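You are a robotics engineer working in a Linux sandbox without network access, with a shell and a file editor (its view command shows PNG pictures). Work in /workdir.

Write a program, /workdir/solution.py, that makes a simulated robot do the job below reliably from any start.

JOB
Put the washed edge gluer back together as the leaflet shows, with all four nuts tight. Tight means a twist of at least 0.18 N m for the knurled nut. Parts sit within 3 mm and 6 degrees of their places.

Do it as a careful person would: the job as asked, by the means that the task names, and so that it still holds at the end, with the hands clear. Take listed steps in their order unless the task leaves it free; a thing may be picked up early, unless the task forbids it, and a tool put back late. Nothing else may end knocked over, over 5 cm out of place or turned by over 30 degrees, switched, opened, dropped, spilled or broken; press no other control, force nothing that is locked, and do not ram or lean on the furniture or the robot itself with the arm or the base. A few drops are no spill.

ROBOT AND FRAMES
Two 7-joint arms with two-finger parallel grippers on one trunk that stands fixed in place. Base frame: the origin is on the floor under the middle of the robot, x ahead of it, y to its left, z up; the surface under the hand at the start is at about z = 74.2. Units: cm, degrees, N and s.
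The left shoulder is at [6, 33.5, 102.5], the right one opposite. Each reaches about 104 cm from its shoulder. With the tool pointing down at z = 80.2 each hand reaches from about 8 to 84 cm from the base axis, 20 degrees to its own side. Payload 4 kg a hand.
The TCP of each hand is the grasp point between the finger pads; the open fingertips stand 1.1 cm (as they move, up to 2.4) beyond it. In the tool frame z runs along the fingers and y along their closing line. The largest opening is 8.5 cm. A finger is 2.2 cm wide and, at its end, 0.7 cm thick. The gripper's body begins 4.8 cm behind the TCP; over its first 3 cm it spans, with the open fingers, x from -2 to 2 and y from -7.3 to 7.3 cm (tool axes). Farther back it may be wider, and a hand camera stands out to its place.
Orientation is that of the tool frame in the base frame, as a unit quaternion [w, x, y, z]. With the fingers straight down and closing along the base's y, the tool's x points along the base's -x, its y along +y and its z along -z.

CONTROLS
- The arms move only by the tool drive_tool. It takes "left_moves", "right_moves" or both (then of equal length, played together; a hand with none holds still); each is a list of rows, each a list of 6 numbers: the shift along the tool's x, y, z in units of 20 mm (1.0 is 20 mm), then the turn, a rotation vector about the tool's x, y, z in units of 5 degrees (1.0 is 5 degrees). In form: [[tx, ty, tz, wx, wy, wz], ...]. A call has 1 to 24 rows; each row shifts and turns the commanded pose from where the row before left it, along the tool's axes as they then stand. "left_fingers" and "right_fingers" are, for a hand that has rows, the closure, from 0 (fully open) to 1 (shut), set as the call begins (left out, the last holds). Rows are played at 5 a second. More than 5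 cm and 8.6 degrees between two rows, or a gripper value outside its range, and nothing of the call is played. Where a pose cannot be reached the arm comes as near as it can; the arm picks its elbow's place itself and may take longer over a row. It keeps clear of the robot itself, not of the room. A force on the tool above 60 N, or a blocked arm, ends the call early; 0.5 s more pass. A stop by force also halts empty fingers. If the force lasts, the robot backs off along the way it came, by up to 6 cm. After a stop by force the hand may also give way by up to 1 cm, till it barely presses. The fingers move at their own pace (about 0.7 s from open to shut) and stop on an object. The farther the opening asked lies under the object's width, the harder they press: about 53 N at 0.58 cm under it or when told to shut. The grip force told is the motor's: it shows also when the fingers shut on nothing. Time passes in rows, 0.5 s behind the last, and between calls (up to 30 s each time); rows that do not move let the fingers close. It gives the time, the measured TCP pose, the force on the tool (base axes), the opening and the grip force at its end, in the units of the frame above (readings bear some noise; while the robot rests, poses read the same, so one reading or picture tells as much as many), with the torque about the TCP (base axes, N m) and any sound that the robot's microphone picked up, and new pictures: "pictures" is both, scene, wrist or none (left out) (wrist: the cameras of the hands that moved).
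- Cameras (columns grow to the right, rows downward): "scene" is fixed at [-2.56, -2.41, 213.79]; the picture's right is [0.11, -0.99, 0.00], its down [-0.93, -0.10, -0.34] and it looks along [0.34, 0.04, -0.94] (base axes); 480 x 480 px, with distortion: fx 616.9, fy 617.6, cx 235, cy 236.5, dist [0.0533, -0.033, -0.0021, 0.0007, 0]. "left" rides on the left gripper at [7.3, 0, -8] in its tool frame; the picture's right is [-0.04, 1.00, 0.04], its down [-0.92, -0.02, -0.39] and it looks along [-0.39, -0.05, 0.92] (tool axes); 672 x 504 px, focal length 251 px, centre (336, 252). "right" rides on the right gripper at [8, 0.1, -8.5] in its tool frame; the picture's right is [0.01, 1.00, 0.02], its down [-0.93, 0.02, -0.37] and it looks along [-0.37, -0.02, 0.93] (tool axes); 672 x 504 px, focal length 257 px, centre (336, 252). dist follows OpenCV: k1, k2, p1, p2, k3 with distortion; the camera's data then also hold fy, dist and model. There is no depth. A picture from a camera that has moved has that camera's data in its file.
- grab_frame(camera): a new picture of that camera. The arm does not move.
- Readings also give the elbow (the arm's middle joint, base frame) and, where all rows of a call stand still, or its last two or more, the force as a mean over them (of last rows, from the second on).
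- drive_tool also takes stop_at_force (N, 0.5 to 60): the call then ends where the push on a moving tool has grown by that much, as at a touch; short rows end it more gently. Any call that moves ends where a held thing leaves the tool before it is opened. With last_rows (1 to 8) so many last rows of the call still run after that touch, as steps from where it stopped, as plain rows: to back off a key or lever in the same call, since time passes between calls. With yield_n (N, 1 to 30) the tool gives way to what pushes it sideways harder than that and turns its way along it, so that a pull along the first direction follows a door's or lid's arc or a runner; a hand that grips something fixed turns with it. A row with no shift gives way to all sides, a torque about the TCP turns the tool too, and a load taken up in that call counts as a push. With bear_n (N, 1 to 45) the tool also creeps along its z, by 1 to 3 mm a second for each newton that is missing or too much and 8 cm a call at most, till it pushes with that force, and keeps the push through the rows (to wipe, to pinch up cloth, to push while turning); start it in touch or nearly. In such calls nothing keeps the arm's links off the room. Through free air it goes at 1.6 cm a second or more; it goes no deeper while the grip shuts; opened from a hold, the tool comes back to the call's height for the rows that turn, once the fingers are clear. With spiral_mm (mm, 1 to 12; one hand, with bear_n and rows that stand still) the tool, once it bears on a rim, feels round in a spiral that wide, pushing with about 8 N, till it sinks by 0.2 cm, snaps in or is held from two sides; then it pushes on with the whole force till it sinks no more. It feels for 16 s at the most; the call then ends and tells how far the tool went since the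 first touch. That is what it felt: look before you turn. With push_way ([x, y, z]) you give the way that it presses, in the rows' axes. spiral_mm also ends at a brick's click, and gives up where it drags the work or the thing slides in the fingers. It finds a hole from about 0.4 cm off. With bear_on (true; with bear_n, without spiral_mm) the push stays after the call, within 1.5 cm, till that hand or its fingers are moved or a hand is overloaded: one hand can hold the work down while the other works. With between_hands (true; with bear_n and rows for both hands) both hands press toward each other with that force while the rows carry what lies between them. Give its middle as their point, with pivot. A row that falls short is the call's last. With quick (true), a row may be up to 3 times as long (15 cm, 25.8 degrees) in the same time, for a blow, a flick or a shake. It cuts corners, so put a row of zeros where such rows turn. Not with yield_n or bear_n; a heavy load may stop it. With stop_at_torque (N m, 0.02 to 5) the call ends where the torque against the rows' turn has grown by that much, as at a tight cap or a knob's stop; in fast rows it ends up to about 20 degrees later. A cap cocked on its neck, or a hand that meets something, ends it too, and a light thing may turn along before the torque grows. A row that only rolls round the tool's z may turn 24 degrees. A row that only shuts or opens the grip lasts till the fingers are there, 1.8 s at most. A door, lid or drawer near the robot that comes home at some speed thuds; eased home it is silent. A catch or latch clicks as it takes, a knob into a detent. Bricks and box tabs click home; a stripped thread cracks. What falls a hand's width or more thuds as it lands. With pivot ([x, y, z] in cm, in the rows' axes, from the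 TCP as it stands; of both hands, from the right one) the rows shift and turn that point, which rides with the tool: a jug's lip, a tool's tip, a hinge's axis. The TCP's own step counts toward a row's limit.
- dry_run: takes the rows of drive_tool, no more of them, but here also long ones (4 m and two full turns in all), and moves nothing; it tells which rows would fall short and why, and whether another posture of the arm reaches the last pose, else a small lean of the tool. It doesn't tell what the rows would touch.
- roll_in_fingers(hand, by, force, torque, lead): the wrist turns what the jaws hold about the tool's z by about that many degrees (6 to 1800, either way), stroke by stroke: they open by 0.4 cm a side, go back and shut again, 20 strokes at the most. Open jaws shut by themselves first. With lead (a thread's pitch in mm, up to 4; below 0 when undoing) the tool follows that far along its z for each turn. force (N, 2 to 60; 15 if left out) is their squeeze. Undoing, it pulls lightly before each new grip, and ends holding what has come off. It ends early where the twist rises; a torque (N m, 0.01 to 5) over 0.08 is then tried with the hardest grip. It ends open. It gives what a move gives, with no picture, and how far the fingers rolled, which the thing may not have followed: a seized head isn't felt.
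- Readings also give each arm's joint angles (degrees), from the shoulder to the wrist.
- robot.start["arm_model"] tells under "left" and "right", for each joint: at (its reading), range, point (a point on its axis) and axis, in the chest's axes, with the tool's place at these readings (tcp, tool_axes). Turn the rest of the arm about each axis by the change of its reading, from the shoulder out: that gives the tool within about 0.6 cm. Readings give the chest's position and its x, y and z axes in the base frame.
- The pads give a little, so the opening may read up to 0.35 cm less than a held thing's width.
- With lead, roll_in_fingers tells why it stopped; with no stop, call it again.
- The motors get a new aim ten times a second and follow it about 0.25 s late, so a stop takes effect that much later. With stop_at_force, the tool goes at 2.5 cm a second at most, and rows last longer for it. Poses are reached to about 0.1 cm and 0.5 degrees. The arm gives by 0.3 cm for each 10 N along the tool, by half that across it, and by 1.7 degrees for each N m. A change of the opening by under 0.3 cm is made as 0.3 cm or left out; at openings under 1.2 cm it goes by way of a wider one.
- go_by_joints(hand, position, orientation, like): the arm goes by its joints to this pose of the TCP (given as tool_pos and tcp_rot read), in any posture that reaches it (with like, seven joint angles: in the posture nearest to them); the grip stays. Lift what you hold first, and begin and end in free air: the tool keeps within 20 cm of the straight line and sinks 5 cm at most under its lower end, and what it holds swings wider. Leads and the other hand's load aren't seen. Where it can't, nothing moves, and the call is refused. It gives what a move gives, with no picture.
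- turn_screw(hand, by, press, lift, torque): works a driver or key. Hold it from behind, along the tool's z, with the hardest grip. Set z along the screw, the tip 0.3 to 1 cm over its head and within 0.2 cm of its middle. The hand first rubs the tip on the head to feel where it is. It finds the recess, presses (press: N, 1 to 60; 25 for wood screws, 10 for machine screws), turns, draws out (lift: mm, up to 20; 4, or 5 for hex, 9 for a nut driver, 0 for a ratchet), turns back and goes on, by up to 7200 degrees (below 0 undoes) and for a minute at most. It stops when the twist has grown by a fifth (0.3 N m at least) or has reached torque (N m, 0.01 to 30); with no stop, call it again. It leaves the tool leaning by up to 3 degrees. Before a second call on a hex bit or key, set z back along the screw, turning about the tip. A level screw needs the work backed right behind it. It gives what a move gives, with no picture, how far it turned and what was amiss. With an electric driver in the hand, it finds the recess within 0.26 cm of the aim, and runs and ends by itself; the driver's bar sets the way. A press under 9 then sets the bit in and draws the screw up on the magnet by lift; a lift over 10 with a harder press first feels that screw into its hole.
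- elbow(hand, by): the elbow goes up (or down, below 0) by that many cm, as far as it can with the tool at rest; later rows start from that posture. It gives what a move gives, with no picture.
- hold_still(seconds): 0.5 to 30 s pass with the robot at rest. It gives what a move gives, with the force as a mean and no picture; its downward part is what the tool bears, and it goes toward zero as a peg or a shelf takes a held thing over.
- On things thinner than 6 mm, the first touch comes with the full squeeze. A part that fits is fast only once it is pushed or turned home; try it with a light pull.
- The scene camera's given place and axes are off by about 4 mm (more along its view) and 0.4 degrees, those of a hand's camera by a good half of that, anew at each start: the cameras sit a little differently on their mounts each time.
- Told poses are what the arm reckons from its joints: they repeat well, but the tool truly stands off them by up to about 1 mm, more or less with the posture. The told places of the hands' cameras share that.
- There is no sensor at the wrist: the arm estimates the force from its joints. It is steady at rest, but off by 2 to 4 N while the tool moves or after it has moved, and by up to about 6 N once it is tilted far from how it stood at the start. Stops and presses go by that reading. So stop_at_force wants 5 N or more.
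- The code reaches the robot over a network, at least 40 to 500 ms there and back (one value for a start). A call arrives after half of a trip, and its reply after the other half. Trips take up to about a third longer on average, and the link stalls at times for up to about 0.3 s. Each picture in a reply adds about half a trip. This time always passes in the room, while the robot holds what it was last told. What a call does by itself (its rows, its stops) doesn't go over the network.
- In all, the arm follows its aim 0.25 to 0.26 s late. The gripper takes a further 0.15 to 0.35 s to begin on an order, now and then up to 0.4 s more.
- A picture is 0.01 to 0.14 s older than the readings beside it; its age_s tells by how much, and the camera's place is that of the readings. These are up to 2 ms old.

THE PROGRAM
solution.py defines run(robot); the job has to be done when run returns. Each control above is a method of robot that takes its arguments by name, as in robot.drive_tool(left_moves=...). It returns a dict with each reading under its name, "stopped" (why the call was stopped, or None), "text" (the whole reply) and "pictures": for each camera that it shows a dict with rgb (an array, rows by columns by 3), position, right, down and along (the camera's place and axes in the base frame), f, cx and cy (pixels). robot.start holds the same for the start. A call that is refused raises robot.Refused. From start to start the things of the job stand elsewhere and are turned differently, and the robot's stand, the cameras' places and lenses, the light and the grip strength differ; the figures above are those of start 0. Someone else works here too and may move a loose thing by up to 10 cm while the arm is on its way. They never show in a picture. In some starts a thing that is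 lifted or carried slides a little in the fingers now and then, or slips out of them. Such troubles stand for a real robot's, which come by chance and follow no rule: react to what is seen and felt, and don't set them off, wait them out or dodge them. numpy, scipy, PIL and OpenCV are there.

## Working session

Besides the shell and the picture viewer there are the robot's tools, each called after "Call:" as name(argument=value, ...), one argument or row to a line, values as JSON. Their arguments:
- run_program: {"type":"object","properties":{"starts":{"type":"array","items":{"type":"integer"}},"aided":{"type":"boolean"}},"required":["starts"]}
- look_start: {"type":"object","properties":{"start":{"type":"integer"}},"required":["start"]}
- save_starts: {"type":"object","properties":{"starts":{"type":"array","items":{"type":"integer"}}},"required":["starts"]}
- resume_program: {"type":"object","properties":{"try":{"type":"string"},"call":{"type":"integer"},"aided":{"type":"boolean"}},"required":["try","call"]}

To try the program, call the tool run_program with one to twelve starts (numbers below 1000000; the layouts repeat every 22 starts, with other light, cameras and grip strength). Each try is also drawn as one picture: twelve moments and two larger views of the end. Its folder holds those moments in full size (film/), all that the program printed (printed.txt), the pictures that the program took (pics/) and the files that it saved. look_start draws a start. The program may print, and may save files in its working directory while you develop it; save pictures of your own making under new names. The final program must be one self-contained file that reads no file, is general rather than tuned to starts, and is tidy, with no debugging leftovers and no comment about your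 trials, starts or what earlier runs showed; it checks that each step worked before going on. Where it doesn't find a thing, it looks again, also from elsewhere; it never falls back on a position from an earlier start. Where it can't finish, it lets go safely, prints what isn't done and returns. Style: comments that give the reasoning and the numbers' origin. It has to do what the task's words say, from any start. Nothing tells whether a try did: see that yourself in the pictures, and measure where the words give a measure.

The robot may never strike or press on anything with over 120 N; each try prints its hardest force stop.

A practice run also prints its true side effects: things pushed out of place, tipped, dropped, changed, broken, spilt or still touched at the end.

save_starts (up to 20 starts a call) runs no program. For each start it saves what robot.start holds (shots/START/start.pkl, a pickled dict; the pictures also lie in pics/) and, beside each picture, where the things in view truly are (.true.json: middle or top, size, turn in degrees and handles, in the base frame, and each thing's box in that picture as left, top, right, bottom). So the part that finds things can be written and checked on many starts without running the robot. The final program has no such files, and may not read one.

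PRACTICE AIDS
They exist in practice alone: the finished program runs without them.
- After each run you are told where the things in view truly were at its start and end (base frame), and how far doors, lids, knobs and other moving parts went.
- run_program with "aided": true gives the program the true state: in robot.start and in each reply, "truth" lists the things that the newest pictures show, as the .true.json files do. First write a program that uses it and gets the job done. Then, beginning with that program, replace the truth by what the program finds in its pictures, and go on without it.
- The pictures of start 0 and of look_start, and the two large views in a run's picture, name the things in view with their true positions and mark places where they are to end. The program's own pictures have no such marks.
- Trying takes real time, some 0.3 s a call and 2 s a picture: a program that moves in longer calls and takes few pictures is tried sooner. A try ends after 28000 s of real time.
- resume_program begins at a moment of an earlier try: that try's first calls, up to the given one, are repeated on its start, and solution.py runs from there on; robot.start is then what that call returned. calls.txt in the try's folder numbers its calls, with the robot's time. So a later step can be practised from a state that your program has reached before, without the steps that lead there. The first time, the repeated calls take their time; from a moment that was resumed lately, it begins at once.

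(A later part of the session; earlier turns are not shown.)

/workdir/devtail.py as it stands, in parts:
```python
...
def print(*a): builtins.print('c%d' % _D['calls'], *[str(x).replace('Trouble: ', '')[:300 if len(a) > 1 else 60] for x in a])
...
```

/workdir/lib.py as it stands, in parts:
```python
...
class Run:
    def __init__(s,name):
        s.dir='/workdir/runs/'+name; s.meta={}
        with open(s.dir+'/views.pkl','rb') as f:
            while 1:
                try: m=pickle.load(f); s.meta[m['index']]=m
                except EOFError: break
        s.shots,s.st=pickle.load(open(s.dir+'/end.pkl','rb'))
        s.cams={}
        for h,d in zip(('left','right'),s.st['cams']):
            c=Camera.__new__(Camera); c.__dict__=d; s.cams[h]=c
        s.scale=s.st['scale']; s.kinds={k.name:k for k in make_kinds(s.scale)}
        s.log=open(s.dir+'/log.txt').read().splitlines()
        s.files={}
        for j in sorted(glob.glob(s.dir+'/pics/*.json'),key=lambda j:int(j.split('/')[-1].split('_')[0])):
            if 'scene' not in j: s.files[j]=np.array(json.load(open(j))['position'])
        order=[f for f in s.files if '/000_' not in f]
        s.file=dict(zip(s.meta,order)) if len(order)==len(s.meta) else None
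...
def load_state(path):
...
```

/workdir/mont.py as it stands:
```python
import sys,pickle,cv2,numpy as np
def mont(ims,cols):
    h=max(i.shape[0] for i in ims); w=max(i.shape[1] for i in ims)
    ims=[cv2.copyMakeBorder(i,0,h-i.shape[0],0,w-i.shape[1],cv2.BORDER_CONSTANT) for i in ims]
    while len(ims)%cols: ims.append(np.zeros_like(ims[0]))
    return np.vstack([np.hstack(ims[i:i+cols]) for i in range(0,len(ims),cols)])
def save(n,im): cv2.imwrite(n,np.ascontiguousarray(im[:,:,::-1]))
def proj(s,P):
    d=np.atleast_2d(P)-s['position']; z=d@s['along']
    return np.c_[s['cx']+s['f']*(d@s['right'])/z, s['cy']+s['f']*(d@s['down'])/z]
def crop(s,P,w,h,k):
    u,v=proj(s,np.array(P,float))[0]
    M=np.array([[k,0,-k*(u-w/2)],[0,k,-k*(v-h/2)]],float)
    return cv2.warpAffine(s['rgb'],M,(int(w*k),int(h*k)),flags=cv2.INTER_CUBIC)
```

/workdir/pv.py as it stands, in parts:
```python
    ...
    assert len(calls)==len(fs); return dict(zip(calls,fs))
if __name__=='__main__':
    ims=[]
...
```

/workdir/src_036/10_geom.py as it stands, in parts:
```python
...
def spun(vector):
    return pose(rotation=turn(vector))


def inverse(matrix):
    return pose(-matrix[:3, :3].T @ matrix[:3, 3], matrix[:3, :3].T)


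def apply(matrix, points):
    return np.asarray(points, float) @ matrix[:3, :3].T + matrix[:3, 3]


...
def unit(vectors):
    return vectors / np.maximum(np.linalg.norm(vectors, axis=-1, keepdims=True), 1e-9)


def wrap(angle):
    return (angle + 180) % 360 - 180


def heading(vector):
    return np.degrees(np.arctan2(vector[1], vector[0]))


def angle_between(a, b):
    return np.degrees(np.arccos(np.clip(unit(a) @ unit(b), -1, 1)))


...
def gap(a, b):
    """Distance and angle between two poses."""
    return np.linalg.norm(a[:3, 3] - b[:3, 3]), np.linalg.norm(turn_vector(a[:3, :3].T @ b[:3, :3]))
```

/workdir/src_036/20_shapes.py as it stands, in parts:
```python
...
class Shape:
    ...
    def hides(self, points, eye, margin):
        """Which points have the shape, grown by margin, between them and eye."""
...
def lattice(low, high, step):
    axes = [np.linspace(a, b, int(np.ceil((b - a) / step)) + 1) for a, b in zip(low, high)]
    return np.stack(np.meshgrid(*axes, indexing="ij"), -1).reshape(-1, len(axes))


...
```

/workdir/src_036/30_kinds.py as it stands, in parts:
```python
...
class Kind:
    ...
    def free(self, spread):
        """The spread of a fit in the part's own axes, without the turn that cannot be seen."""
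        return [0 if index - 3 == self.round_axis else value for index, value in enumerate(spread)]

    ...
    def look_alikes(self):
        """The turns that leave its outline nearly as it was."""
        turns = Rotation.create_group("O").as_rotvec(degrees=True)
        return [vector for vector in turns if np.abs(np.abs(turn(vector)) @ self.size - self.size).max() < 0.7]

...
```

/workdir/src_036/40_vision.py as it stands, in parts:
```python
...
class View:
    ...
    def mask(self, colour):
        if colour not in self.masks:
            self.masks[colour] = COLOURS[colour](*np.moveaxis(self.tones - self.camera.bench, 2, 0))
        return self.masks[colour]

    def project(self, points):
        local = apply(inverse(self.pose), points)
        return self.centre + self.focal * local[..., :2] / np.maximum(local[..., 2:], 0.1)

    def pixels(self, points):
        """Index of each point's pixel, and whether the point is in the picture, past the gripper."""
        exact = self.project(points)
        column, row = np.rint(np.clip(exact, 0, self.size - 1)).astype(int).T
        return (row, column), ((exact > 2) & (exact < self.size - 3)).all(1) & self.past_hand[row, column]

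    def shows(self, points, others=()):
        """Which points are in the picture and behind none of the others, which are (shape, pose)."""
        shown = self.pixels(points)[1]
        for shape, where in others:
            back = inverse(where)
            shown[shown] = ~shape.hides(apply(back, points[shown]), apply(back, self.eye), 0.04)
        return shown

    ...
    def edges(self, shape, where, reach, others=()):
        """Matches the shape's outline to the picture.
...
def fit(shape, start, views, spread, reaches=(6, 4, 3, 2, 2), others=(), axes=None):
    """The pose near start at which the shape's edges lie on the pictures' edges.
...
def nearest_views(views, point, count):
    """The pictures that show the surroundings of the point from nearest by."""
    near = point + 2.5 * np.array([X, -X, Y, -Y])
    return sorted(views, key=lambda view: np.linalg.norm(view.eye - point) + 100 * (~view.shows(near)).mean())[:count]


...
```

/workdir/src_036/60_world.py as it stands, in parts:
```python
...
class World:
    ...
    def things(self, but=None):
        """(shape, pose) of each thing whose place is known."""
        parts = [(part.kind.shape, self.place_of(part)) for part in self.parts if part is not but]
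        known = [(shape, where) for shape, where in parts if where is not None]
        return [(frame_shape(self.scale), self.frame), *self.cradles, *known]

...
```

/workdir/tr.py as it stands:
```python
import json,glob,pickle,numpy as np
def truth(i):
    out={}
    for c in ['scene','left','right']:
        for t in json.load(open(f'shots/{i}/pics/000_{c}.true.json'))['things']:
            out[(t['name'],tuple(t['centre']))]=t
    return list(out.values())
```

View /workdir/v/c.png

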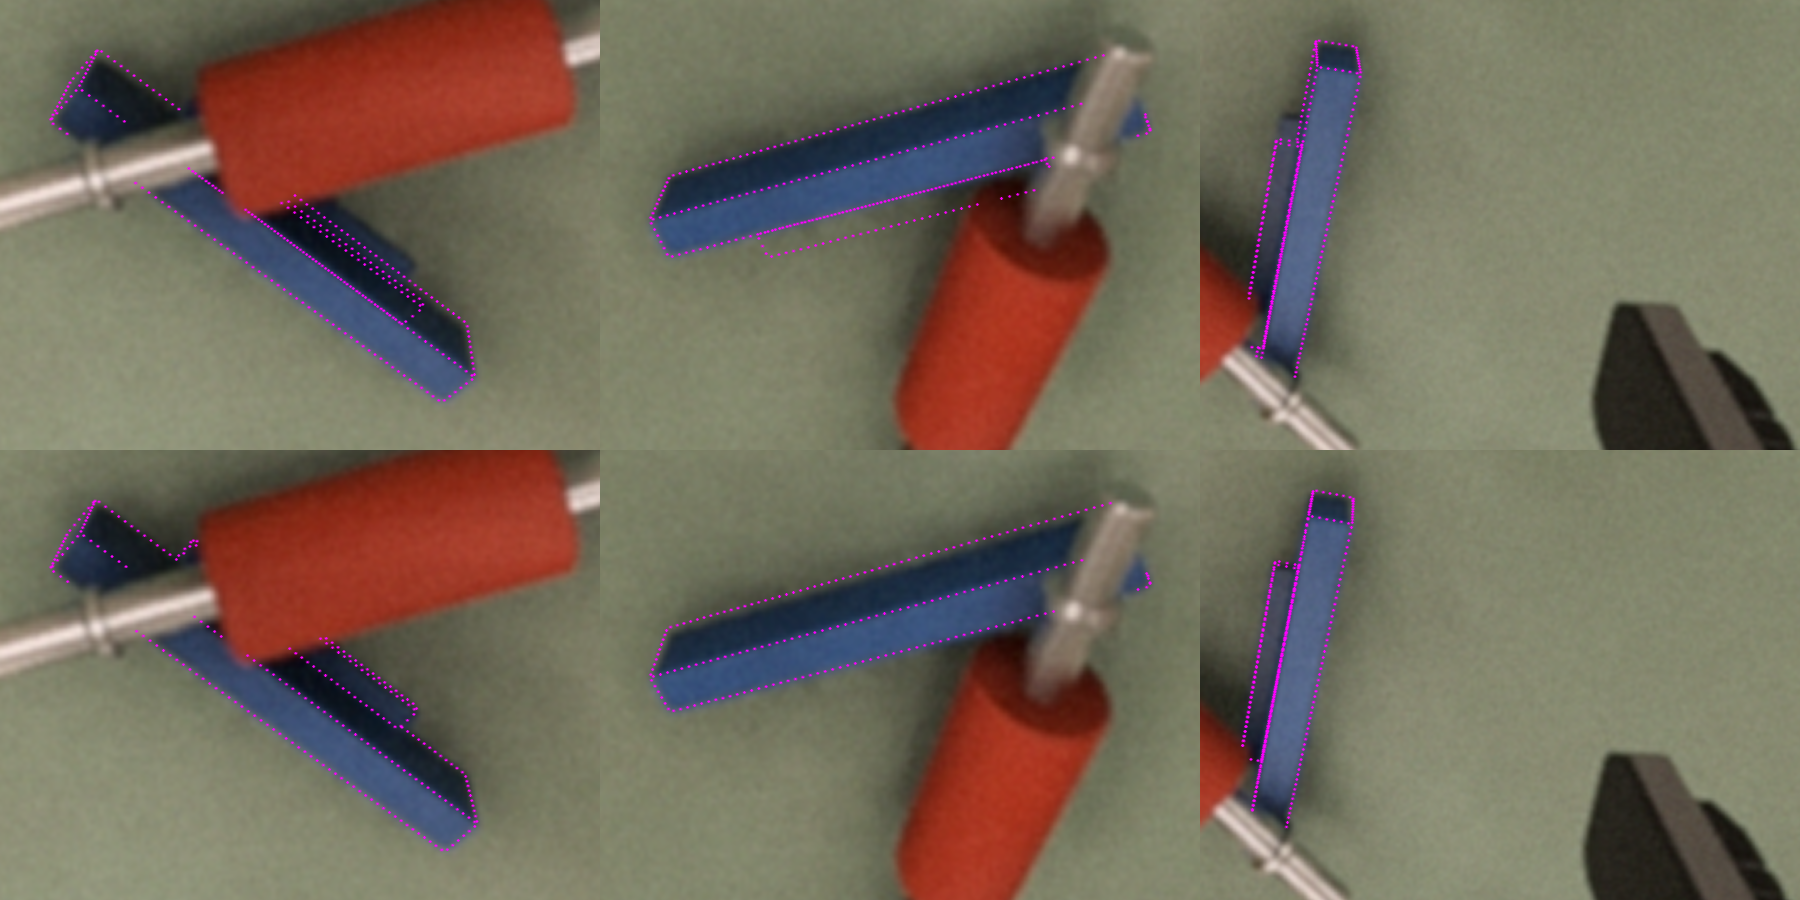

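```bash
cd /workdir && cat > t22.py <<'E'
"""benchmark of way_round scores on stored inspections and takes"""
from lib import *
from multiprocessing import Pool
def feats(shape,where,views,others,colour):
    out=[]
    for view in views:
        e=[]
        for reach in (2,3):
            points,_,off,wt=view.edges(shape,where,reach,others); row,col=view.pixels(points)[0]
            e.append((row//3*1000+col//3,off,wt,ndimage.maximum_filter(view.mask(colour),5)[row,col] if colour else np.ones(len(row),bool),np.linalg.norm(view.eye-where[:3,3])/view.focal))
        uv=view.project(apply(where,shape.points)); px=lattice(uv.min(0).clip(0,view.size)//3*3,uv.max(0).clip(0,view.size)//3*3+3,3)
        ray=unit(np.c_[(px-view.centre)/view.focal,np.ones(len(px))]); d=np.linalg.norm(view.eye-where[:3,3]); back=inverse(where)
        far=apply(view.pose,ray*(d+10)); ins=shape.hides(apply(back,far),apply(back,view.eye),-0.05); mid=apply(view.pose,ray[ins]*d)
        out.append((e,int((view.mask('bench')[view.pixels(mid)[0]]&view.shows(mid,others)).sum())))
    return out
def one(name):
    try: R=Run(name)
    except Exception as e: return []
    res=[]; states=sorted(int(re.findall(r'state_(\d+)',f)[0]) for f in glob.glob(R.dir+'/state_*.pkl'))
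    for n,tag,T,idx in R.shots:
        if tag not in('inspect','take'): continue
        l=[l for l in R.log if l.endswith(' #%d'%n)][0]; c=int(l.split()[0][1:]); K=[k for k in R.kinds.values() if k.name in l][0]
        if K.rolls or len(K.same)>2 or tag=='take' and len(K.symmetries)>1: continue
        ks=[k for k in R.meta if idx<=k<=c]; tr=[t for k in ks for t in R.meta[k]['truth'] or [] if t['name']==K.name and np.linalg.norm(T[:3,3]-t['centre'])<1]
        if not tr: continue
        t=tr[-1]
        if 8<t['tilt']<172: continue
        try: w,_=load_state(R.dir+'/state_%d.pkl'%max(s for s in states if s<=idx))
        except Exception: continue
        O=[o for o in w.things() if gap(o[1],T)[0]>1.2]
        V=[R.view(k) for k in ks]
        if tag=='inspect': V+=nearest_views([R.view(k) for k in [k for k in R.meta if k<idx][-3:]],T[:3,3],2)
        H=[]
        for vec in K.look_alikes() if tag=='inspect' else [0*Z,180*Z]:
            S=T@spun(vec); S=fit(K.shape,S,V,K.free([.5]*3+[5]*3 if tag=='inspect' else [.2,.2,0,0,0,1]),others=O,axes=S)
            ok=abs(angle_between(S[:3,2],Z)-t['tilt'])<30 and (len(K.symmetries)>1 or abs(wrap(heading(S[:3,0])-t['yaw']))<30)
            H.append((ok,feats(K.shape,S,V,O,K.shape.paints[0][0])))
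        if any(h[0] for h in H): res.append((name,n,tag,K.name,H))
    return res
if __name__=='__main__':
    names=[d[5:] for d in sorted(glob.glob('runs/0[23]*')) if glob.glob(d+'/end.pkl') and d[5:8]>='023']
    res=sum(Pool(2).map(one,names,1),[]); pickle.dump(res,open('v/wr.pkl','wb')); print(len(res))
E
time python t22.py
cat > t23.py <<'E'
import pickle,numpy as np,itertools
res=pickle.load(open('v/wr.pkl','rb'))
def ev(F,r,tol,soft,miss,bench,cm=0):
    tot=0
    for e,b in F:
        cells,off,wt,col,px=e[r]
        if not len(cells): continue
        t=tol+cm/px; h=(wt>.15)*col*(np.clip((t+soft-np.abs(off))/(2*soft),0,1) if soft else np.abs(off)<t)
        u,i=np.unique(cells,return_inverse=True); m=np.zeros(len(u)); np.maximum.at(m,i,h); tot+=m.sum()-miss*(1-m).sum()-bench*b
    return tot
for p in [(0,1.2,0,1.5,0),(0,1.2,0,1.5,1),(0,1.2,0,1.5,2),(0,1.7,0,1.5,0),(0,2,0,1.5,0),(1,2,0,1.5,0),(1,1.8,.7,1.5,0),(1,1.8,.7,1.5,1),(1,1.5,.7,1.5,0),(1,1.5,.7,1.5,1),(0,1.7,0,1.5,1),(0,2,0,1.5,1),(1,1.8,.7,2.5,0),(1,1.8,.7,1,0),(0,2,0,2.5,0)]:
    M={}
    for name,n,tag,k,H in res:
        s=[ev(F,*p) for ok,F in H]; M.setdefault(tag[0]+' '+k.split()[0 if 'table' in k else 1][:4],[]).append(max(x for x,h in zip(s,H) if h[0])-max(x for x,h in zip(s,H) if not h[0]))
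    if p==(0,1.2,0,1.5,0): print({k:len(v) for k,v in sorted(M.items())})
    print(p,' | '.join(' '.join('%d'%x for x in sorted(v)[:3]) for k,v in sorted(M.items())))
E
python t23.py
```

```text
307
{'i cap': 24, 'i deli': 14, 'i feed': 12, 'i nut': 43, 'i pan': 13, 'i wipe': 40, 't deli': 45, 't feed': 41, 't wipe': 75}
(0, 1.2, 0, 1.5, 0) 48 59 61 | 104 107 107 | 90 92 93 | -27 -15 20 | 154 454 473 | -47 -44 -32 | 25 28 31 | 27 30 30 | 38 39 45
(0, 1.2, 0, 1.5, 1) 48 58 61 | 104 107 107 | 90 92 93 | -29 -15 20 | 154 474 484 | -34 -32 -21 | 25 28 31 | 27 30 30 | 58 58 64
(0, 1.2, 0, 1.5, 2) 48 57 61 | 104 107 107 | 90 92 93 | -31 -15 20 | 154 475 502 | -21 -20 -10 | 25 28 31 | 27 30 30 | 72 77 77
(0, 1.7, 0, 1.5, 0) 28 41 49 | 104 104 109 | 75 76 78 | -25 -15 15 | 164 405 449 | -26 -4 19 | 25 28 31 | 27 28 30 | 54 55 55
(0, 2, 0, 1.5, 0) 25 31 49 | 103 104 104 | 71 73 73 | -17 -11 10 | 166 412 452 | -6 29 34 | 25 26 30 | 27 27 28 | 54 55 55
(1, 2, 0, 1.5, 0) 25 26 46 | 102 103 104 | 68 75 77 | -20 -6 7 | 159 402 450 | -8 34 35 | 25 26 30 | 27 27 27 | 54 55 55
(1, 1.8, 0.7, 1.5, 0) 32 36 47 | 103 103 108 | 76 78 82 | -21 -6 11 | 150 412 462 | -24 1 11 | 25 26 29 | 27 29 29 | 54 55 55
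(1, 1.8, 0.7, 1.5, 1) 32 36 46 | 103 103 108 | 76 78 81 | -23 -6 11 | 150 426 464 | -13 13 24 | 25 26 29 | 27 29 29 | 70 71 72
(1, 1.5, 0.7, 1.5, 0) 39 44 47 | 102 103 109 | 83 85 88 | -17 -5 14 | 143 416 418 | -32 -17 -9 | 25 28 31 | 27 30 30 | 50 50 52
(1, 1.5, 0.7, 1.5, 1) 39 44 46 | 102 103 109 | 83 85 87 | -19 -5 14 | 143 417 432 | -21 -5 3 | 25 28 31 | 27 30 30 | 69 69 70
(0, 1.7, 0, 1.5, 1) 28 41 48 | 104 104 109 | 75 76 78 | -27 -15 15 | 164 419 479 | -15 7 32 | 25 28 31 | 27 28 30 | 70 71 72
(0, 2, 0, 1.5, 1) 25 31 48 | 103 104 104 | 71 73 73 | -19 -11 10 | 166 426 472 | 5 40 47 | 25 26 30 | 27 27 28 | 70 71 72
(1, 1.8, 0.7, 2.5, 0) 36 42 73 | 143 145 151 | 107 110 113 | -13 -6 0 | 145 407 443 | -24 8 23 | 33 37 39 | 39 40 41 | 77 78 80
(1, 1.8, 0.7, 1, 0) 30 34 34 | 82 83 87 | 60 63 66 | -25 -6 17 | 153 415 461 | -25 -2 4 | 21 21 24 | 21 23 23 | 41 42 44
(0, 2, 0, 2.5, 0) 26 34 61 | 144 145 146 | 99 100 103 | -15 -8 -2 | 167 407 450 | 2 46 55 | 33 36 40 | 36 39 40 | 77 78 81
real	2m32.501s
user	4m42.879s
sys	0m2.620s
```

```bash
cd /workdir && ls && wc -l src/*.py
```

```text
a1.py
a10.py
a2.py
a3.py
a4.py
a5.py
a6.py
a7.py
a8.py
a9.py
base.py
build.py
cal.pkl
det_0.pkl
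det_1.pkl
det_10.pkl
det_2.pkl
det_3.pkl
det_4.pkl
det_5.pkl
det_6.pkl
det_7.pkl
det_8.pkl
det_9.pkl
dev0.py
devtail.py
diag.py
dim0.pkl
dim5.pkl
e1.py
ed.py
ep.py
fin.py
final.py
fr.pkl
held.pkl
lib.py
mont.py
o1.txt
o2.txt
ov.py
pics
pv.py
q.py
runs
shots
solution.py
solution_029.py
src
src_014
src_015
src_024
src_028
src_029
src_036
start0
t1.py
t10.py
t11.py
t12.py
t13.py
t14.py
t15.py
t16.py
t17.py
t18.py
t19.py
t2.py
t20.py
t21.py
t22.py
t23.py
t3.py
t4.py
t5.py
t6.py
t7.py
t8.py
t9.py
tones.pkl
tp.py
tp2.py
tr.py
v
x1.py
x2.py
x3.py
x4.py
x5.py
x6.py
   89 src/10_geom.py
  211 src/20_shapes.py
  170 src/30_kinds.py
  388 src/40_vision.py
  187 src/50_arm.py
  156 src/60_world.py
  135 src/70_plan.py
  392 src/80_job.py
    6 src/90_run.py
 1734 total
```

```bash
cd /workdir && cat src/40_vision.py
```

```text
# ----------------------------------------------------------------------------------------------
# Seeing: colours tell about where a part is, its edges tell exactly where
# ----------------------------------------------------------------------------------------------
# Colours are told relative to the bench's green, which takes out the light's and the camera's
# cast: red and blue are log ratios against green, light is the log of the brightness.
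COLOURS = {
    "bench": lambda red, blue, light: (np.abs(red) < 0.05) & (np.abs(blue) < 0.07) & (light > -0.8),
    "green": lambda red, blue, light: (red < -0.06) & (blue < 0.12),
    "grey": lambda red, blue, light: (red > 0.05) & (red < 0.3) & (blue > -0.14) & (light > -0.6),
    "dark": lambda red, blue, light: (red < 0.26) & np.where(light < -0.8, (red > -0.03) & (blue > -0.2),
                                                             (red > 0.055) & (blue > -0.05) & (light < -0.15)),
    "blue": lambda red, blue, light: (blue > 0.24) & (red < 0.08),
    "red": lambda red, blue, light: (red > 0.6) & (blue > -0.75 * red),
    "orange": lambda red, blue, light: (red > 0.38) & (blue < 0.05),
    "bronze": lambda red, blue, light: (red > 0.16) & (red < 0.85) & (blue < -0.14),
    "wood": lambda red, blue, light: (red > 0.2) & (blue < 0.05),
    "yellow": lambda red, blue, light: (red > 0.06) & (red < 0.6) & (blue < -0.2 - 0.5 * red),
    # Brass glares white where it mirrors a lamp.
    "brass": lambda red, blue, light: (red > 0.05) & (red < 0.6) & ((blue < -0.14) | (light > 0.25)),
}


class Camera:
    """A hand camera: its told place on the tool, the measured correction to that, and the bench's colour."""

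    def __init__(self, picture, tool):
        self.mount = inverse(tool) @ told_pose(picture)
        self.correction = np.eye(4)
        self.bench = None


def told_pose(picture):
    return pose(picture["position"], turn(turn_vector(np.c_[picture["right"], picture["down"], picture["along"]])))


class View:
    """One picture of a hand camera."""

    def __init__(self, picture, camera, width):
        self.camera, self.told, self.width = camera, told_pose(picture), width
        self.tool = self.told @ inverse(camera.mount)
        self.focal, self.centre = picture["f"], np.array([picture["cx"], picture["cy"]]) - 0.5
        self.rgb = np.asarray(picture["rgb"])
        self.size = np.array(self.rgb.shape[1::-1])
        # Brightness and two colour differences; the second parts steel from the bench.
        mix = np.array([[0.3, 0.6, 0.1], [1.5, -1.5, 0], [0, -0.7, 0.7]], np.float32)
        self.channels = cv2.GaussianBlur(self.rgb.astype(np.float32), (0, 0), 0.6) @ mix.T
        self.grain = 1 + np.median(np.linalg.norm(np.diff(self.channels[:260:4], axis=1), axis=2))
        self.masks = {}

    @property
    def pose(self):
        return self.told @ self.camera.correction

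    @property
    def eye(self):
        return self.pose[:3, 3]

    def tones(self):
        logs = np.log(cv2.GaussianBlur(self.rgb.astype(np.float32), (0, 0), 0.9) + 4)
        return np.dstack([logs[..., 0] - logs[..., 1], logs[..., 2] - logs[..., 1], logs.mean(2)]).astype(np.float16)

    def edge_field(self):
        """Near each pixel, the way across the edges as a complex number with its angle doubled."""
        slope = (cv2.Sobel(self.channels, -1, 1, 0) + 1j * cv2.Sobel(self.channels, -1, 0, 1)) / 8
        field = (slope ** 2).sum(2) / ((np.abs(slope) ** 2).sum(2) + (1.5 * self.grain) ** 2)
        return ndimage.gaussian_filter(field, 1.3)

    def past_hand(self):
        """Mask of the pixels that the gripper does not cover."""
        pixels = lattice((0, 0), self.size, 4)
        far = apply(self.camera.mount @ self.camera.correction,
                    30 * np.c_[(pixels - self.centre) / self.focal, np.ones(len(pixels))])
        hidden = gripper_shape(round(self.width, 1)).hides(far, apply(inverse(self.tool), self.eye), 0.12)
        clear = ~hidden.reshape(self.size // 4 + 1).T
        return cv2.resize(clear.astype(np.float32), tuple(self.size)) > 0.9

    def mask(self, colour):
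        if colour not in self.masks:
            self.masks[colour] = COLOURS[colour](*np.moveaxis(self.tones - self.camera.bench, 2, 0))
        return self.masks[colour]

    def project(self, points):
        local = apply(inverse(self.pose), points)
        return self.centre + self.focal * local[..., :2] / np.maximum(local[..., 2:], 0.1)

    def pixels(self, points):
        """Index of each point's pixel, and whether the point is in the picture, past the gripper."""
        exact = self.project(points)
        column, row = np.rint(np.clip(exact, 0, self.size - 1)).astype(int).T
        return (row, column), ((exact > 2) & (exact < self.size - 3)).all(1) & self.past_hand[row, column]

    def shows(self, points, others=()):
        """Which points are in the picture and behind none of the others, which are (shape, pose)."""
        shown = self.pixels(points)[1]
        for shape, where in others:
            back = inverse(where)
            shown[shown] = ~shape.hides(apply(back, points[shown]), apply(back, self.eye), 0.04)
        return shown

    def nearest_edges(self, pixels, normals, reach):
        """Along each normal, the offset of the best edge within reach (pixels), and its weight from 0 to 1."""
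        offsets = np.arange(-reach - 1, reach + 1.01, 0.5)
        lines = pixels[:, None] + offsets[:, None] * normals[:, None]
        aside = (normals @ [[0, 1], [-1, 0]])[:, None]
        profile = sum(cv2.remap(self.channels, (lines + k * aside).astype(np.float32), None, cv2.INTER_CUBIC,
                                borderMode=cv2.BORDER_REPLICATE) for k in (-1, 0, 1)) / 3
        slope = np.linalg.norm(profile[:, 2:] - profile[:, :-2], axis=2)
        middle, offsets = slope[:, 1:-1], offsets[2:-2]
        strength = (middle - 1.5 * self.grain).clip(0) * (middle >= slope[:, :-2]) * (middle > slope[:, 2:])
        best = (np.sqrt(strength) * np.exp(-(offsets / reach) ** 2)).argmax(1)
        rows = np.arange(len(best))
        a, b, c = (slope[rows, best + k] for k in range(3))
        peak = offsets[best] + (0.25 * (a - c) / np.minimum(a - 2 * b + c, -1e-6)).clip(-0.5, 0.5)
        return peak, strength[rows, best] / (strength[rows, best] + 2 * self.grain)

    def edges(self, shape, where, reach, others=()):
        """Matches the shape's outline to the picture.

        Gives the edge points, how each one's picture moves for a shift of the point (pixels
        per cm), how far off the edge was found (pixels), and the weight of that find.
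        """
        points, tangents = shape.outline(apply(inverse(where), self.eye))
        points, tangents = apply(where, points), tangents @ where[:3, :3].T
        shown = self.shows(points, others)
        points, tangents = points[shown], tangents[shown]
        if not len(points):
            return points, points, np.zeros(0), np.zeros(0)
        return (points, *self.match(points, tangents, reach))

    def hits(self, shape, where, others):
        """The points of the shape's outline, and whether the picture has an edge at each."""
        points, _, offsets, weights = self.edges(shape, where, 2, others)
        return points, (weights > 0.15) & (np.abs(offsets) < 1.2)

    def match(self, points, tangents, reach):
        pixels, local = self.project(points), apply(inverse(self.pose), points)
        normals = unit(self.project(points + 0.01 * tangents) - pixels) @ [[0, 1], [-1, 0]]
        rates = np.c_[normals, -(normals * local[:, :2]).sum(1) / local[:, 2]] * self.focal / local[:, 2:]
        offsets, weights = self.nearest_edges(pixels, normals, reach)
        # An edge that runs toward the camera crowds its points into a few pixels.
        spread = np.linalg.norm(np.cross(tangents, unit(points - self.eye)), axis=1)
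        return rates @ self.pose[:3, :3].T, offsets, weights * spread


def robust_step(jacobian, offsets, weights, reach, spread, so_far):
    """One least-squares step that ignores stray edges; spread is how far each unknown may be off."""
    step, prior = np.zeros(len(spread)), 1 / np.maximum(spread, 1e-5) ** 2
    for _ in range(5):
        weight = weights / (1 + ((offsets - jacobian @ step) / (0.4 * reach)) ** 2) ** 2
        step = np.linalg.solve(jacobian.T @ (jacobian * weight[:, None]) + np.diag(prior),
                               jacobian.T @ (weight * offsets) - prior * so_far)
    return step


def motion_jacobian(points, rates, axes):
    """Pixels for each cm and degree that the points move along and about the given axes."""
    rates = rates @ axes[:3, :3]
    return np.c_[rates, np.radians(np.cross(apply(inverse(axes), points), rates))]


def moved(axes, motion):
    return axes @ pose(motion[:3], turn(motion[3:6])) @ inverse(axes)


def search(shape, start, views, spread, others=(), axes=None, count=3000):
    """A first guess for fit: the best of many poses scattered within spread of start."""
    axes = pose(start[:3, 3]) if axes is None else axes
    motions = np.random.default_rng(0).uniform(-1, 1, (count, 6)) * spread
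    motions[0] = 0
    turns, scores = turn(motions[:, 3:]).transpose(0, 2, 1), np.zeros(count)
    for view in views:
        points, tangents = shape.outline(apply(inverse(start), view.eye))
        chosen = np.flatnonzero(view.shows(apply(start, points), others))[::1 + len(points) // 100]
        local = apply(inverse(axes) @ start, [points[chosen], (points + 0.01 * tangents)[chosen]])
        pixels, ahead = (view.project(apply(axes, these @ turns + motions[:, None, :3])) for these in local)
        column, row = np.moveaxis(np.rint(np.clip(pixels, 0, view.size - 1)).astype(int), 2, 0)
        scores += (view.edge_field[row, column] * (unit(ahead - pixels) @ [1j, 1]) ** 2).real.sum(1)
    return moved(axes, motions[scores.argmax()]) @ start


def fit(shape, start, views, spread, reaches=(6, 4, 3, 2, 2), others=(), axes=None):
    """The pose near start at which the shape's edges lie on the pictures' edges.

    spread gives the freedom along and about the axes, by default the base's through the shape's origin.
    """
    axes = pose(start[:3, 3]) if axes is None else axes
    motion = np.zeros(6)
    for reach in reaches:
        found = [view.edges(shape, moved(axes, motion) @ start, reach, others) for view in views]
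        points, rates, offsets, weights = map(np.concatenate, zip(*found))
        motion += robust_step(motion_jacobian(points, rates, axes), offsets, weights, reach, spread, motion)
    return moved(axes, motion) @ start


def edge_support(shape, where, views, others=()):
    """The share of the shape's outline that lies on edges."""
    hits = np.concatenate([view.hits(shape, where, others)[1] for view in views])
    return hits.sum() / (len(hits) + 5)


def evidence(shape, where, views, others, colour=None):
    """How much outline lies on edges, next to the colour if one is given, less how much does not."""
    total = 0
    for view in views:
        points, hits = view.hits(shape, where, others)
        row, column = view.pixels(points)[0]
        if colour:
            hits &= ndimage.maximum_filter(view.mask(colour), 5)[row, column]
        # Counted in cells of 3 pixels, so edges that fall together count once.
        cells = row // 3 + 1j * (column // 3)
        total += len(set(cells[hits])) - 1.5 * len(set(cells) - set(cells[hits]))
    return total


def likeness(shape, where, views, others=()):
    """From 0 to 1: edges on the outline, the right colours within it and other colours around it."""
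    inside, outside = [], []
    for view, (colour, (low, high)) in itertools.product(views, shape.paints):
        points = apply(where, lattice(low + 0.2, high - 0.2, 0.6))
        inside.append(view.mask(colour)[view.pixels(points)[0]][view.shows(points, others)])
        points = apply(where, lattice(low - 0.7, high + 0.7, 0.7))
        behind, back = points + 6 * unit(points - view.eye), inverse(where)
        clear = view.shows(behind, others) & ~shape.hides(apply(back, behind), apply(back, view.eye), 0.3)
        outside.append(view.mask(colour)[view.pixels(points)[0]][clear])
    inside, outside = np.concatenate(inside), np.concatenate(outside)
    contrast = inside.sum() / (len(inside) + 1) - outside.sum() / (len(outside) + 1)
    return np.sqrt(max(contrast, 0) * edge_support(shape, where, views, others))


def calibrate(camera, views, frame, scale):
    """Measures the camera's true mounting, with the frame and the finger pads as targets.

    Gives the frame's pose and scale as this hand sees them.
    """
    spread = np.r_[2, 2, 2, 0.05, 0.05, 5, [0.5] * 3, [0.3] * 3, 0.05]
    for reach in (8, 6, 6, 4, 4, 3, 3, 2, 2, 2):
        shape, rows = frame_shape(scale), []
        for view in views:
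            points, rates, offsets, weights = view.edges(shape, frame, reach)
            growth = (rates * (points - frame[:3, 3])).sum(1) / scale
            rows.append((np.c_[motion_jacobian(points, rates, pose(frame[:3, 3])),
                               -motion_jacobian(points, rates, view.pose), growth], offsets, weights))
            pads = pads_shape(view.width)
            points = apply(view.tool, pads.points)
            # The pads are three times nearer than the bench, so an error moves them farther.
            rates, offsets, weights = view.match(points, pads.tangents @ view.tool[:3, :3].T, 2 * reach - 2)
            rows.append((np.c_[np.zeros((len(points), 6)), -motion_jacobian(points, rates, view.pose),
                               np.zeros(len(points))], offsets, 0.3 * weights))
        step = robust_step(*map(np.concatenate, zip(*rows)), reach, spread, 0)
        frame = moved(pose(frame[:3, 3]), step) @ frame
        camera.correction = camera.correction @ pose(step[6:9], turn(step[9:12]))
        scale += step[12]
    return frame, scale


class Plan:
    """Several pictures laid over one another on level planes, as a map of an area of the bench."""

    CELL = 0.2

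    def __init__(self, views, low, high):
        self.views, self.low = views, np.asarray(low, float)
        self.cells = np.rint(np.subtract(high, low) / self.CELL).astype(int) + 1
        self.ground = self.low + self.CELL * np.indices(self.cells).reshape(2, -1).T

    def layer(self, colour, height):
        """For each cell the share of the pictures that show this colour at this height; near ones count more."""
        points = np.c_[self.ground, np.full(len(self.ground), height)]
        votes, total = 0, 1e-12
        for view in self.views:
            index, shown = view.pixels(points)
            weight = shown / ((points - view.eye) ** 2).sum(1) ** 2
            votes, total = votes + weight * view.mask(colour)[index], total + weight
        return (votes / total).reshape(self.cells).astype(np.float32)

    def matches(self, shape, rest, count):
        """The poses at which the shape's painted blocks, lying as rest and turned level, fit the map best."""
        blocks = []
        for colour, corners in shape.paints:
            low, high = np.sort(apply(rest, corners), axis=0)
            blocks.append((self.layer(colour, (low[2] + high[2]) / 2) ** 2, low[:2], high[:2]))
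        half = int(max(np.hypot(*np.maximum(-low, high)) + 1.2 for _, low, high in blocks) / self.CELL)
        around = self.CELL * (np.moveaxis(np.indices((2 * half + 1,) * 2), 0, 2) - half)
        best, best_yaw = np.full(self.cells, -1.0), np.zeros(self.cells)
        for yaw in range(0, 180 * len(blocks), 6):
            local, score = around @ turn(yaw * Z)[:2, :2], 0
            for layer, low, high in blocks:
                out = np.maximum(low - local, local - high).max(2)
                inside, rim = out < 0, (out > 0.3) & (out < 0.9)
                score += cv2.filter2D(layer, -1, inside / inside.sum() - rim / rim.sum()) / len(blocks)
            best_yaw[score > best] = yaw
            best = np.maximum(best, score)
        peaks = np.argwhere((best == ndimage.maximum_filter(best, 13)) & (best > 0.2))
        peaks = sorted(map(tuple, peaks), key=lambda cell: -best[cell])[:count]
        return [pose([*(self.low + self.CELL * np.array(cell)), 0], turn(best_yaw[cell] * Z)) @ rest
                for cell in peaks]


def tumbled_matches(shape, views, low, high, others, count=10):
    """Poses, any way up within the space from low to high, at which all pictures show the shape's colour."""
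    colour, corners = shape.paints[0]
    cell, rng = 0.5, np.random.default_rng(0)
    cells = np.rint(np.subtract(high, low) / cell).astype(int) + 1
    points = low + cell * np.indices(cells).reshape(3, -1).T
    votes = np.array([view.mask(colour)[index] & shown for view in views for index, shown in [view.pixels(points)]])
    likely = np.flatnonzero(votes.sum(0) >= 2)
    for other, where in others:
        likely = likely[other.distance(apply(inverse(where), points[likely])) > 0]
    shown = np.array([view.shows(points[likely], others) for view in views])
    share = np.zeros(len(points))
    share[likely] = ((votes[:, likely] & shown).sum(0) / (shown.sum(0) + 0.5)) ** 3
    body, chance, found = lattice(corners[0] + 0.2, corners[1] - 0.2, 1.2), share ** 3, []
    while chance.any() and len(found) < 5 * count:
        # Many random poses; the best ones climb on in ever smaller random steps.
        places = points[rng.choice(len(points), (count, 600), p=chance / chance.sum())]
        turns = Rotation.random(count * 600, rng).as_matrix().reshape(count, 600, 3, 3)
        for step in (1, 0.6, 0.3, 0):
            index = np.moveaxis(body @ turns.swapaxes(2, 3) + places[:, :, None] - low, 3, 0) / cell
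            top = np.arange(count), ndimage.map_coordinates(share.reshape(cells), index, order=1).mean(2).argmax(1)
            places = places[top][:, None] + rng.normal(0, 0.6 * step, (600, 3))
            turns = turn(rng.normal(0, 20 * step, (600, 3))) @ turns[top][:, None]
        # The next round looks elsewhere, so that a larger thing of the same colour does not get all the guesses.
        for place, rotation in zip(places[:, 0], turns[:, 0]):
            found.append(pose(place, rotation))
            chance[likely[np.linalg.norm(points[likely] - place, axis=1) < 3]] = 0
    return found


def nearest_views(views, point, count):
    """The pictures that show the surroundings of the point from nearest by."""
    near = point + 2.5 * np.array([X, -X, Y, -Y])
    return sorted(views, key=lambda view: np.linalg.norm(view.eye - point) + 100 * (~view.shows(near)).mean())[:count]


def bench_colour(views, height):
    """The commonest hue of the work area, with its brightness."""
    points = lattice((35, -40, height), (70, 30, height), 0.5)
    tones = [view.tones[index][shown] for view in views for index, shown in [view.pixels(points)]]
    tones = np.vstack(tones).astype(float)
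    colour = np.median(tones, axis=0)
    for limit in (0.1, 0.05, 0.05):
        colour = np.median(tones[np.linalg.norm((tones - colour)[:, :2], axis=1) < limit], axis=0)
    return colour


class Relief:
    """How high things may stand on each square cm of the bench: up to where a picture sees the bench past them."""

    def __init__(self, views, low, high, known):
        self.low, cells = np.asarray(low, float), np.rint(np.subtract(high, low)).astype(int) + 1
        points = self.low + np.indices(cells).reshape(3, -1).T + 0.5 * Z
        taken = np.ones(len(points), bool)
        for view in views:
            index, shown = view.pixels(points[taken])
            taken[taken] = ~(shown & ndimage.binary_erosion(view.mask("bench"), iterations=2)[index])
        heights = taken.reshape(cells).cumprod(2).sum(2)
        # Known things, given as (shape, pose), are kept clear of by their exact shapes instead.
        for shape, where in known:
            beside = shape.distance(apply(inverse(where), points[::cells[2]] * (X + Y) + where[2, 3] * Z)) < 1.2
            heights[beside.reshape(cells[:2])] = 0
        patches = ndimage.label(ndimage.binary_opening(heights == 0))[0]
        self.bare = patches == 1 + np.bincount(patches.flat, minlength=2)[1:].argmax()
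        top = cv2.fillConvexPoly(np.zeros(cells[:2], np.uint8), cv2.convexHull(np.argwhere(self.bare.T)), 1)
        # How far the bench reaches to the right (-1) and to the left (1).
        self.sides = {side: np.median([(side * (self.low[1] + np.flatnonzero(row))).max() for row in top if row.any()])
                      for side in (-1, 1)}
        # Before its near edge there is only the robot, which keeps clear of itself; past the others may be walls.
        self.walls = (top == 0) & ((top.cumsum(0) > 0) | (top.sum(0) < 0.6 * top.sum(0).max()))
        # Tall things get a berth of 2 cm, and those that outgrow the map count as 30 cm high.
        heights = np.where(heights == cells[2], 30, heights) * ndimage.binary_erosion(top, iterations=2)
        self.heights = np.maximum(heights, ndimage.maximum_filter(heights * (heights > 11), 5))

    def cells(self, points):
        return tuple(np.rint(points - self.low)[:, :2].astype(int).clip(0, np.subtract(self.bare.shape, 1)).T)

    def covers(self, points):
        return points[:, 2] < self.low[2] + self.heights[self.cells(points)]

    def bare_spots(self, radius):
        """Points of the bench, 3 cm apart, with nothing within radius."""
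        room = ndimage.distance_transform_edt(self.bare)[::3, ::3]
        return [self.low + [3 * i, 3 * j, 0] for i, j in np.argwhere(room > radius)]
```

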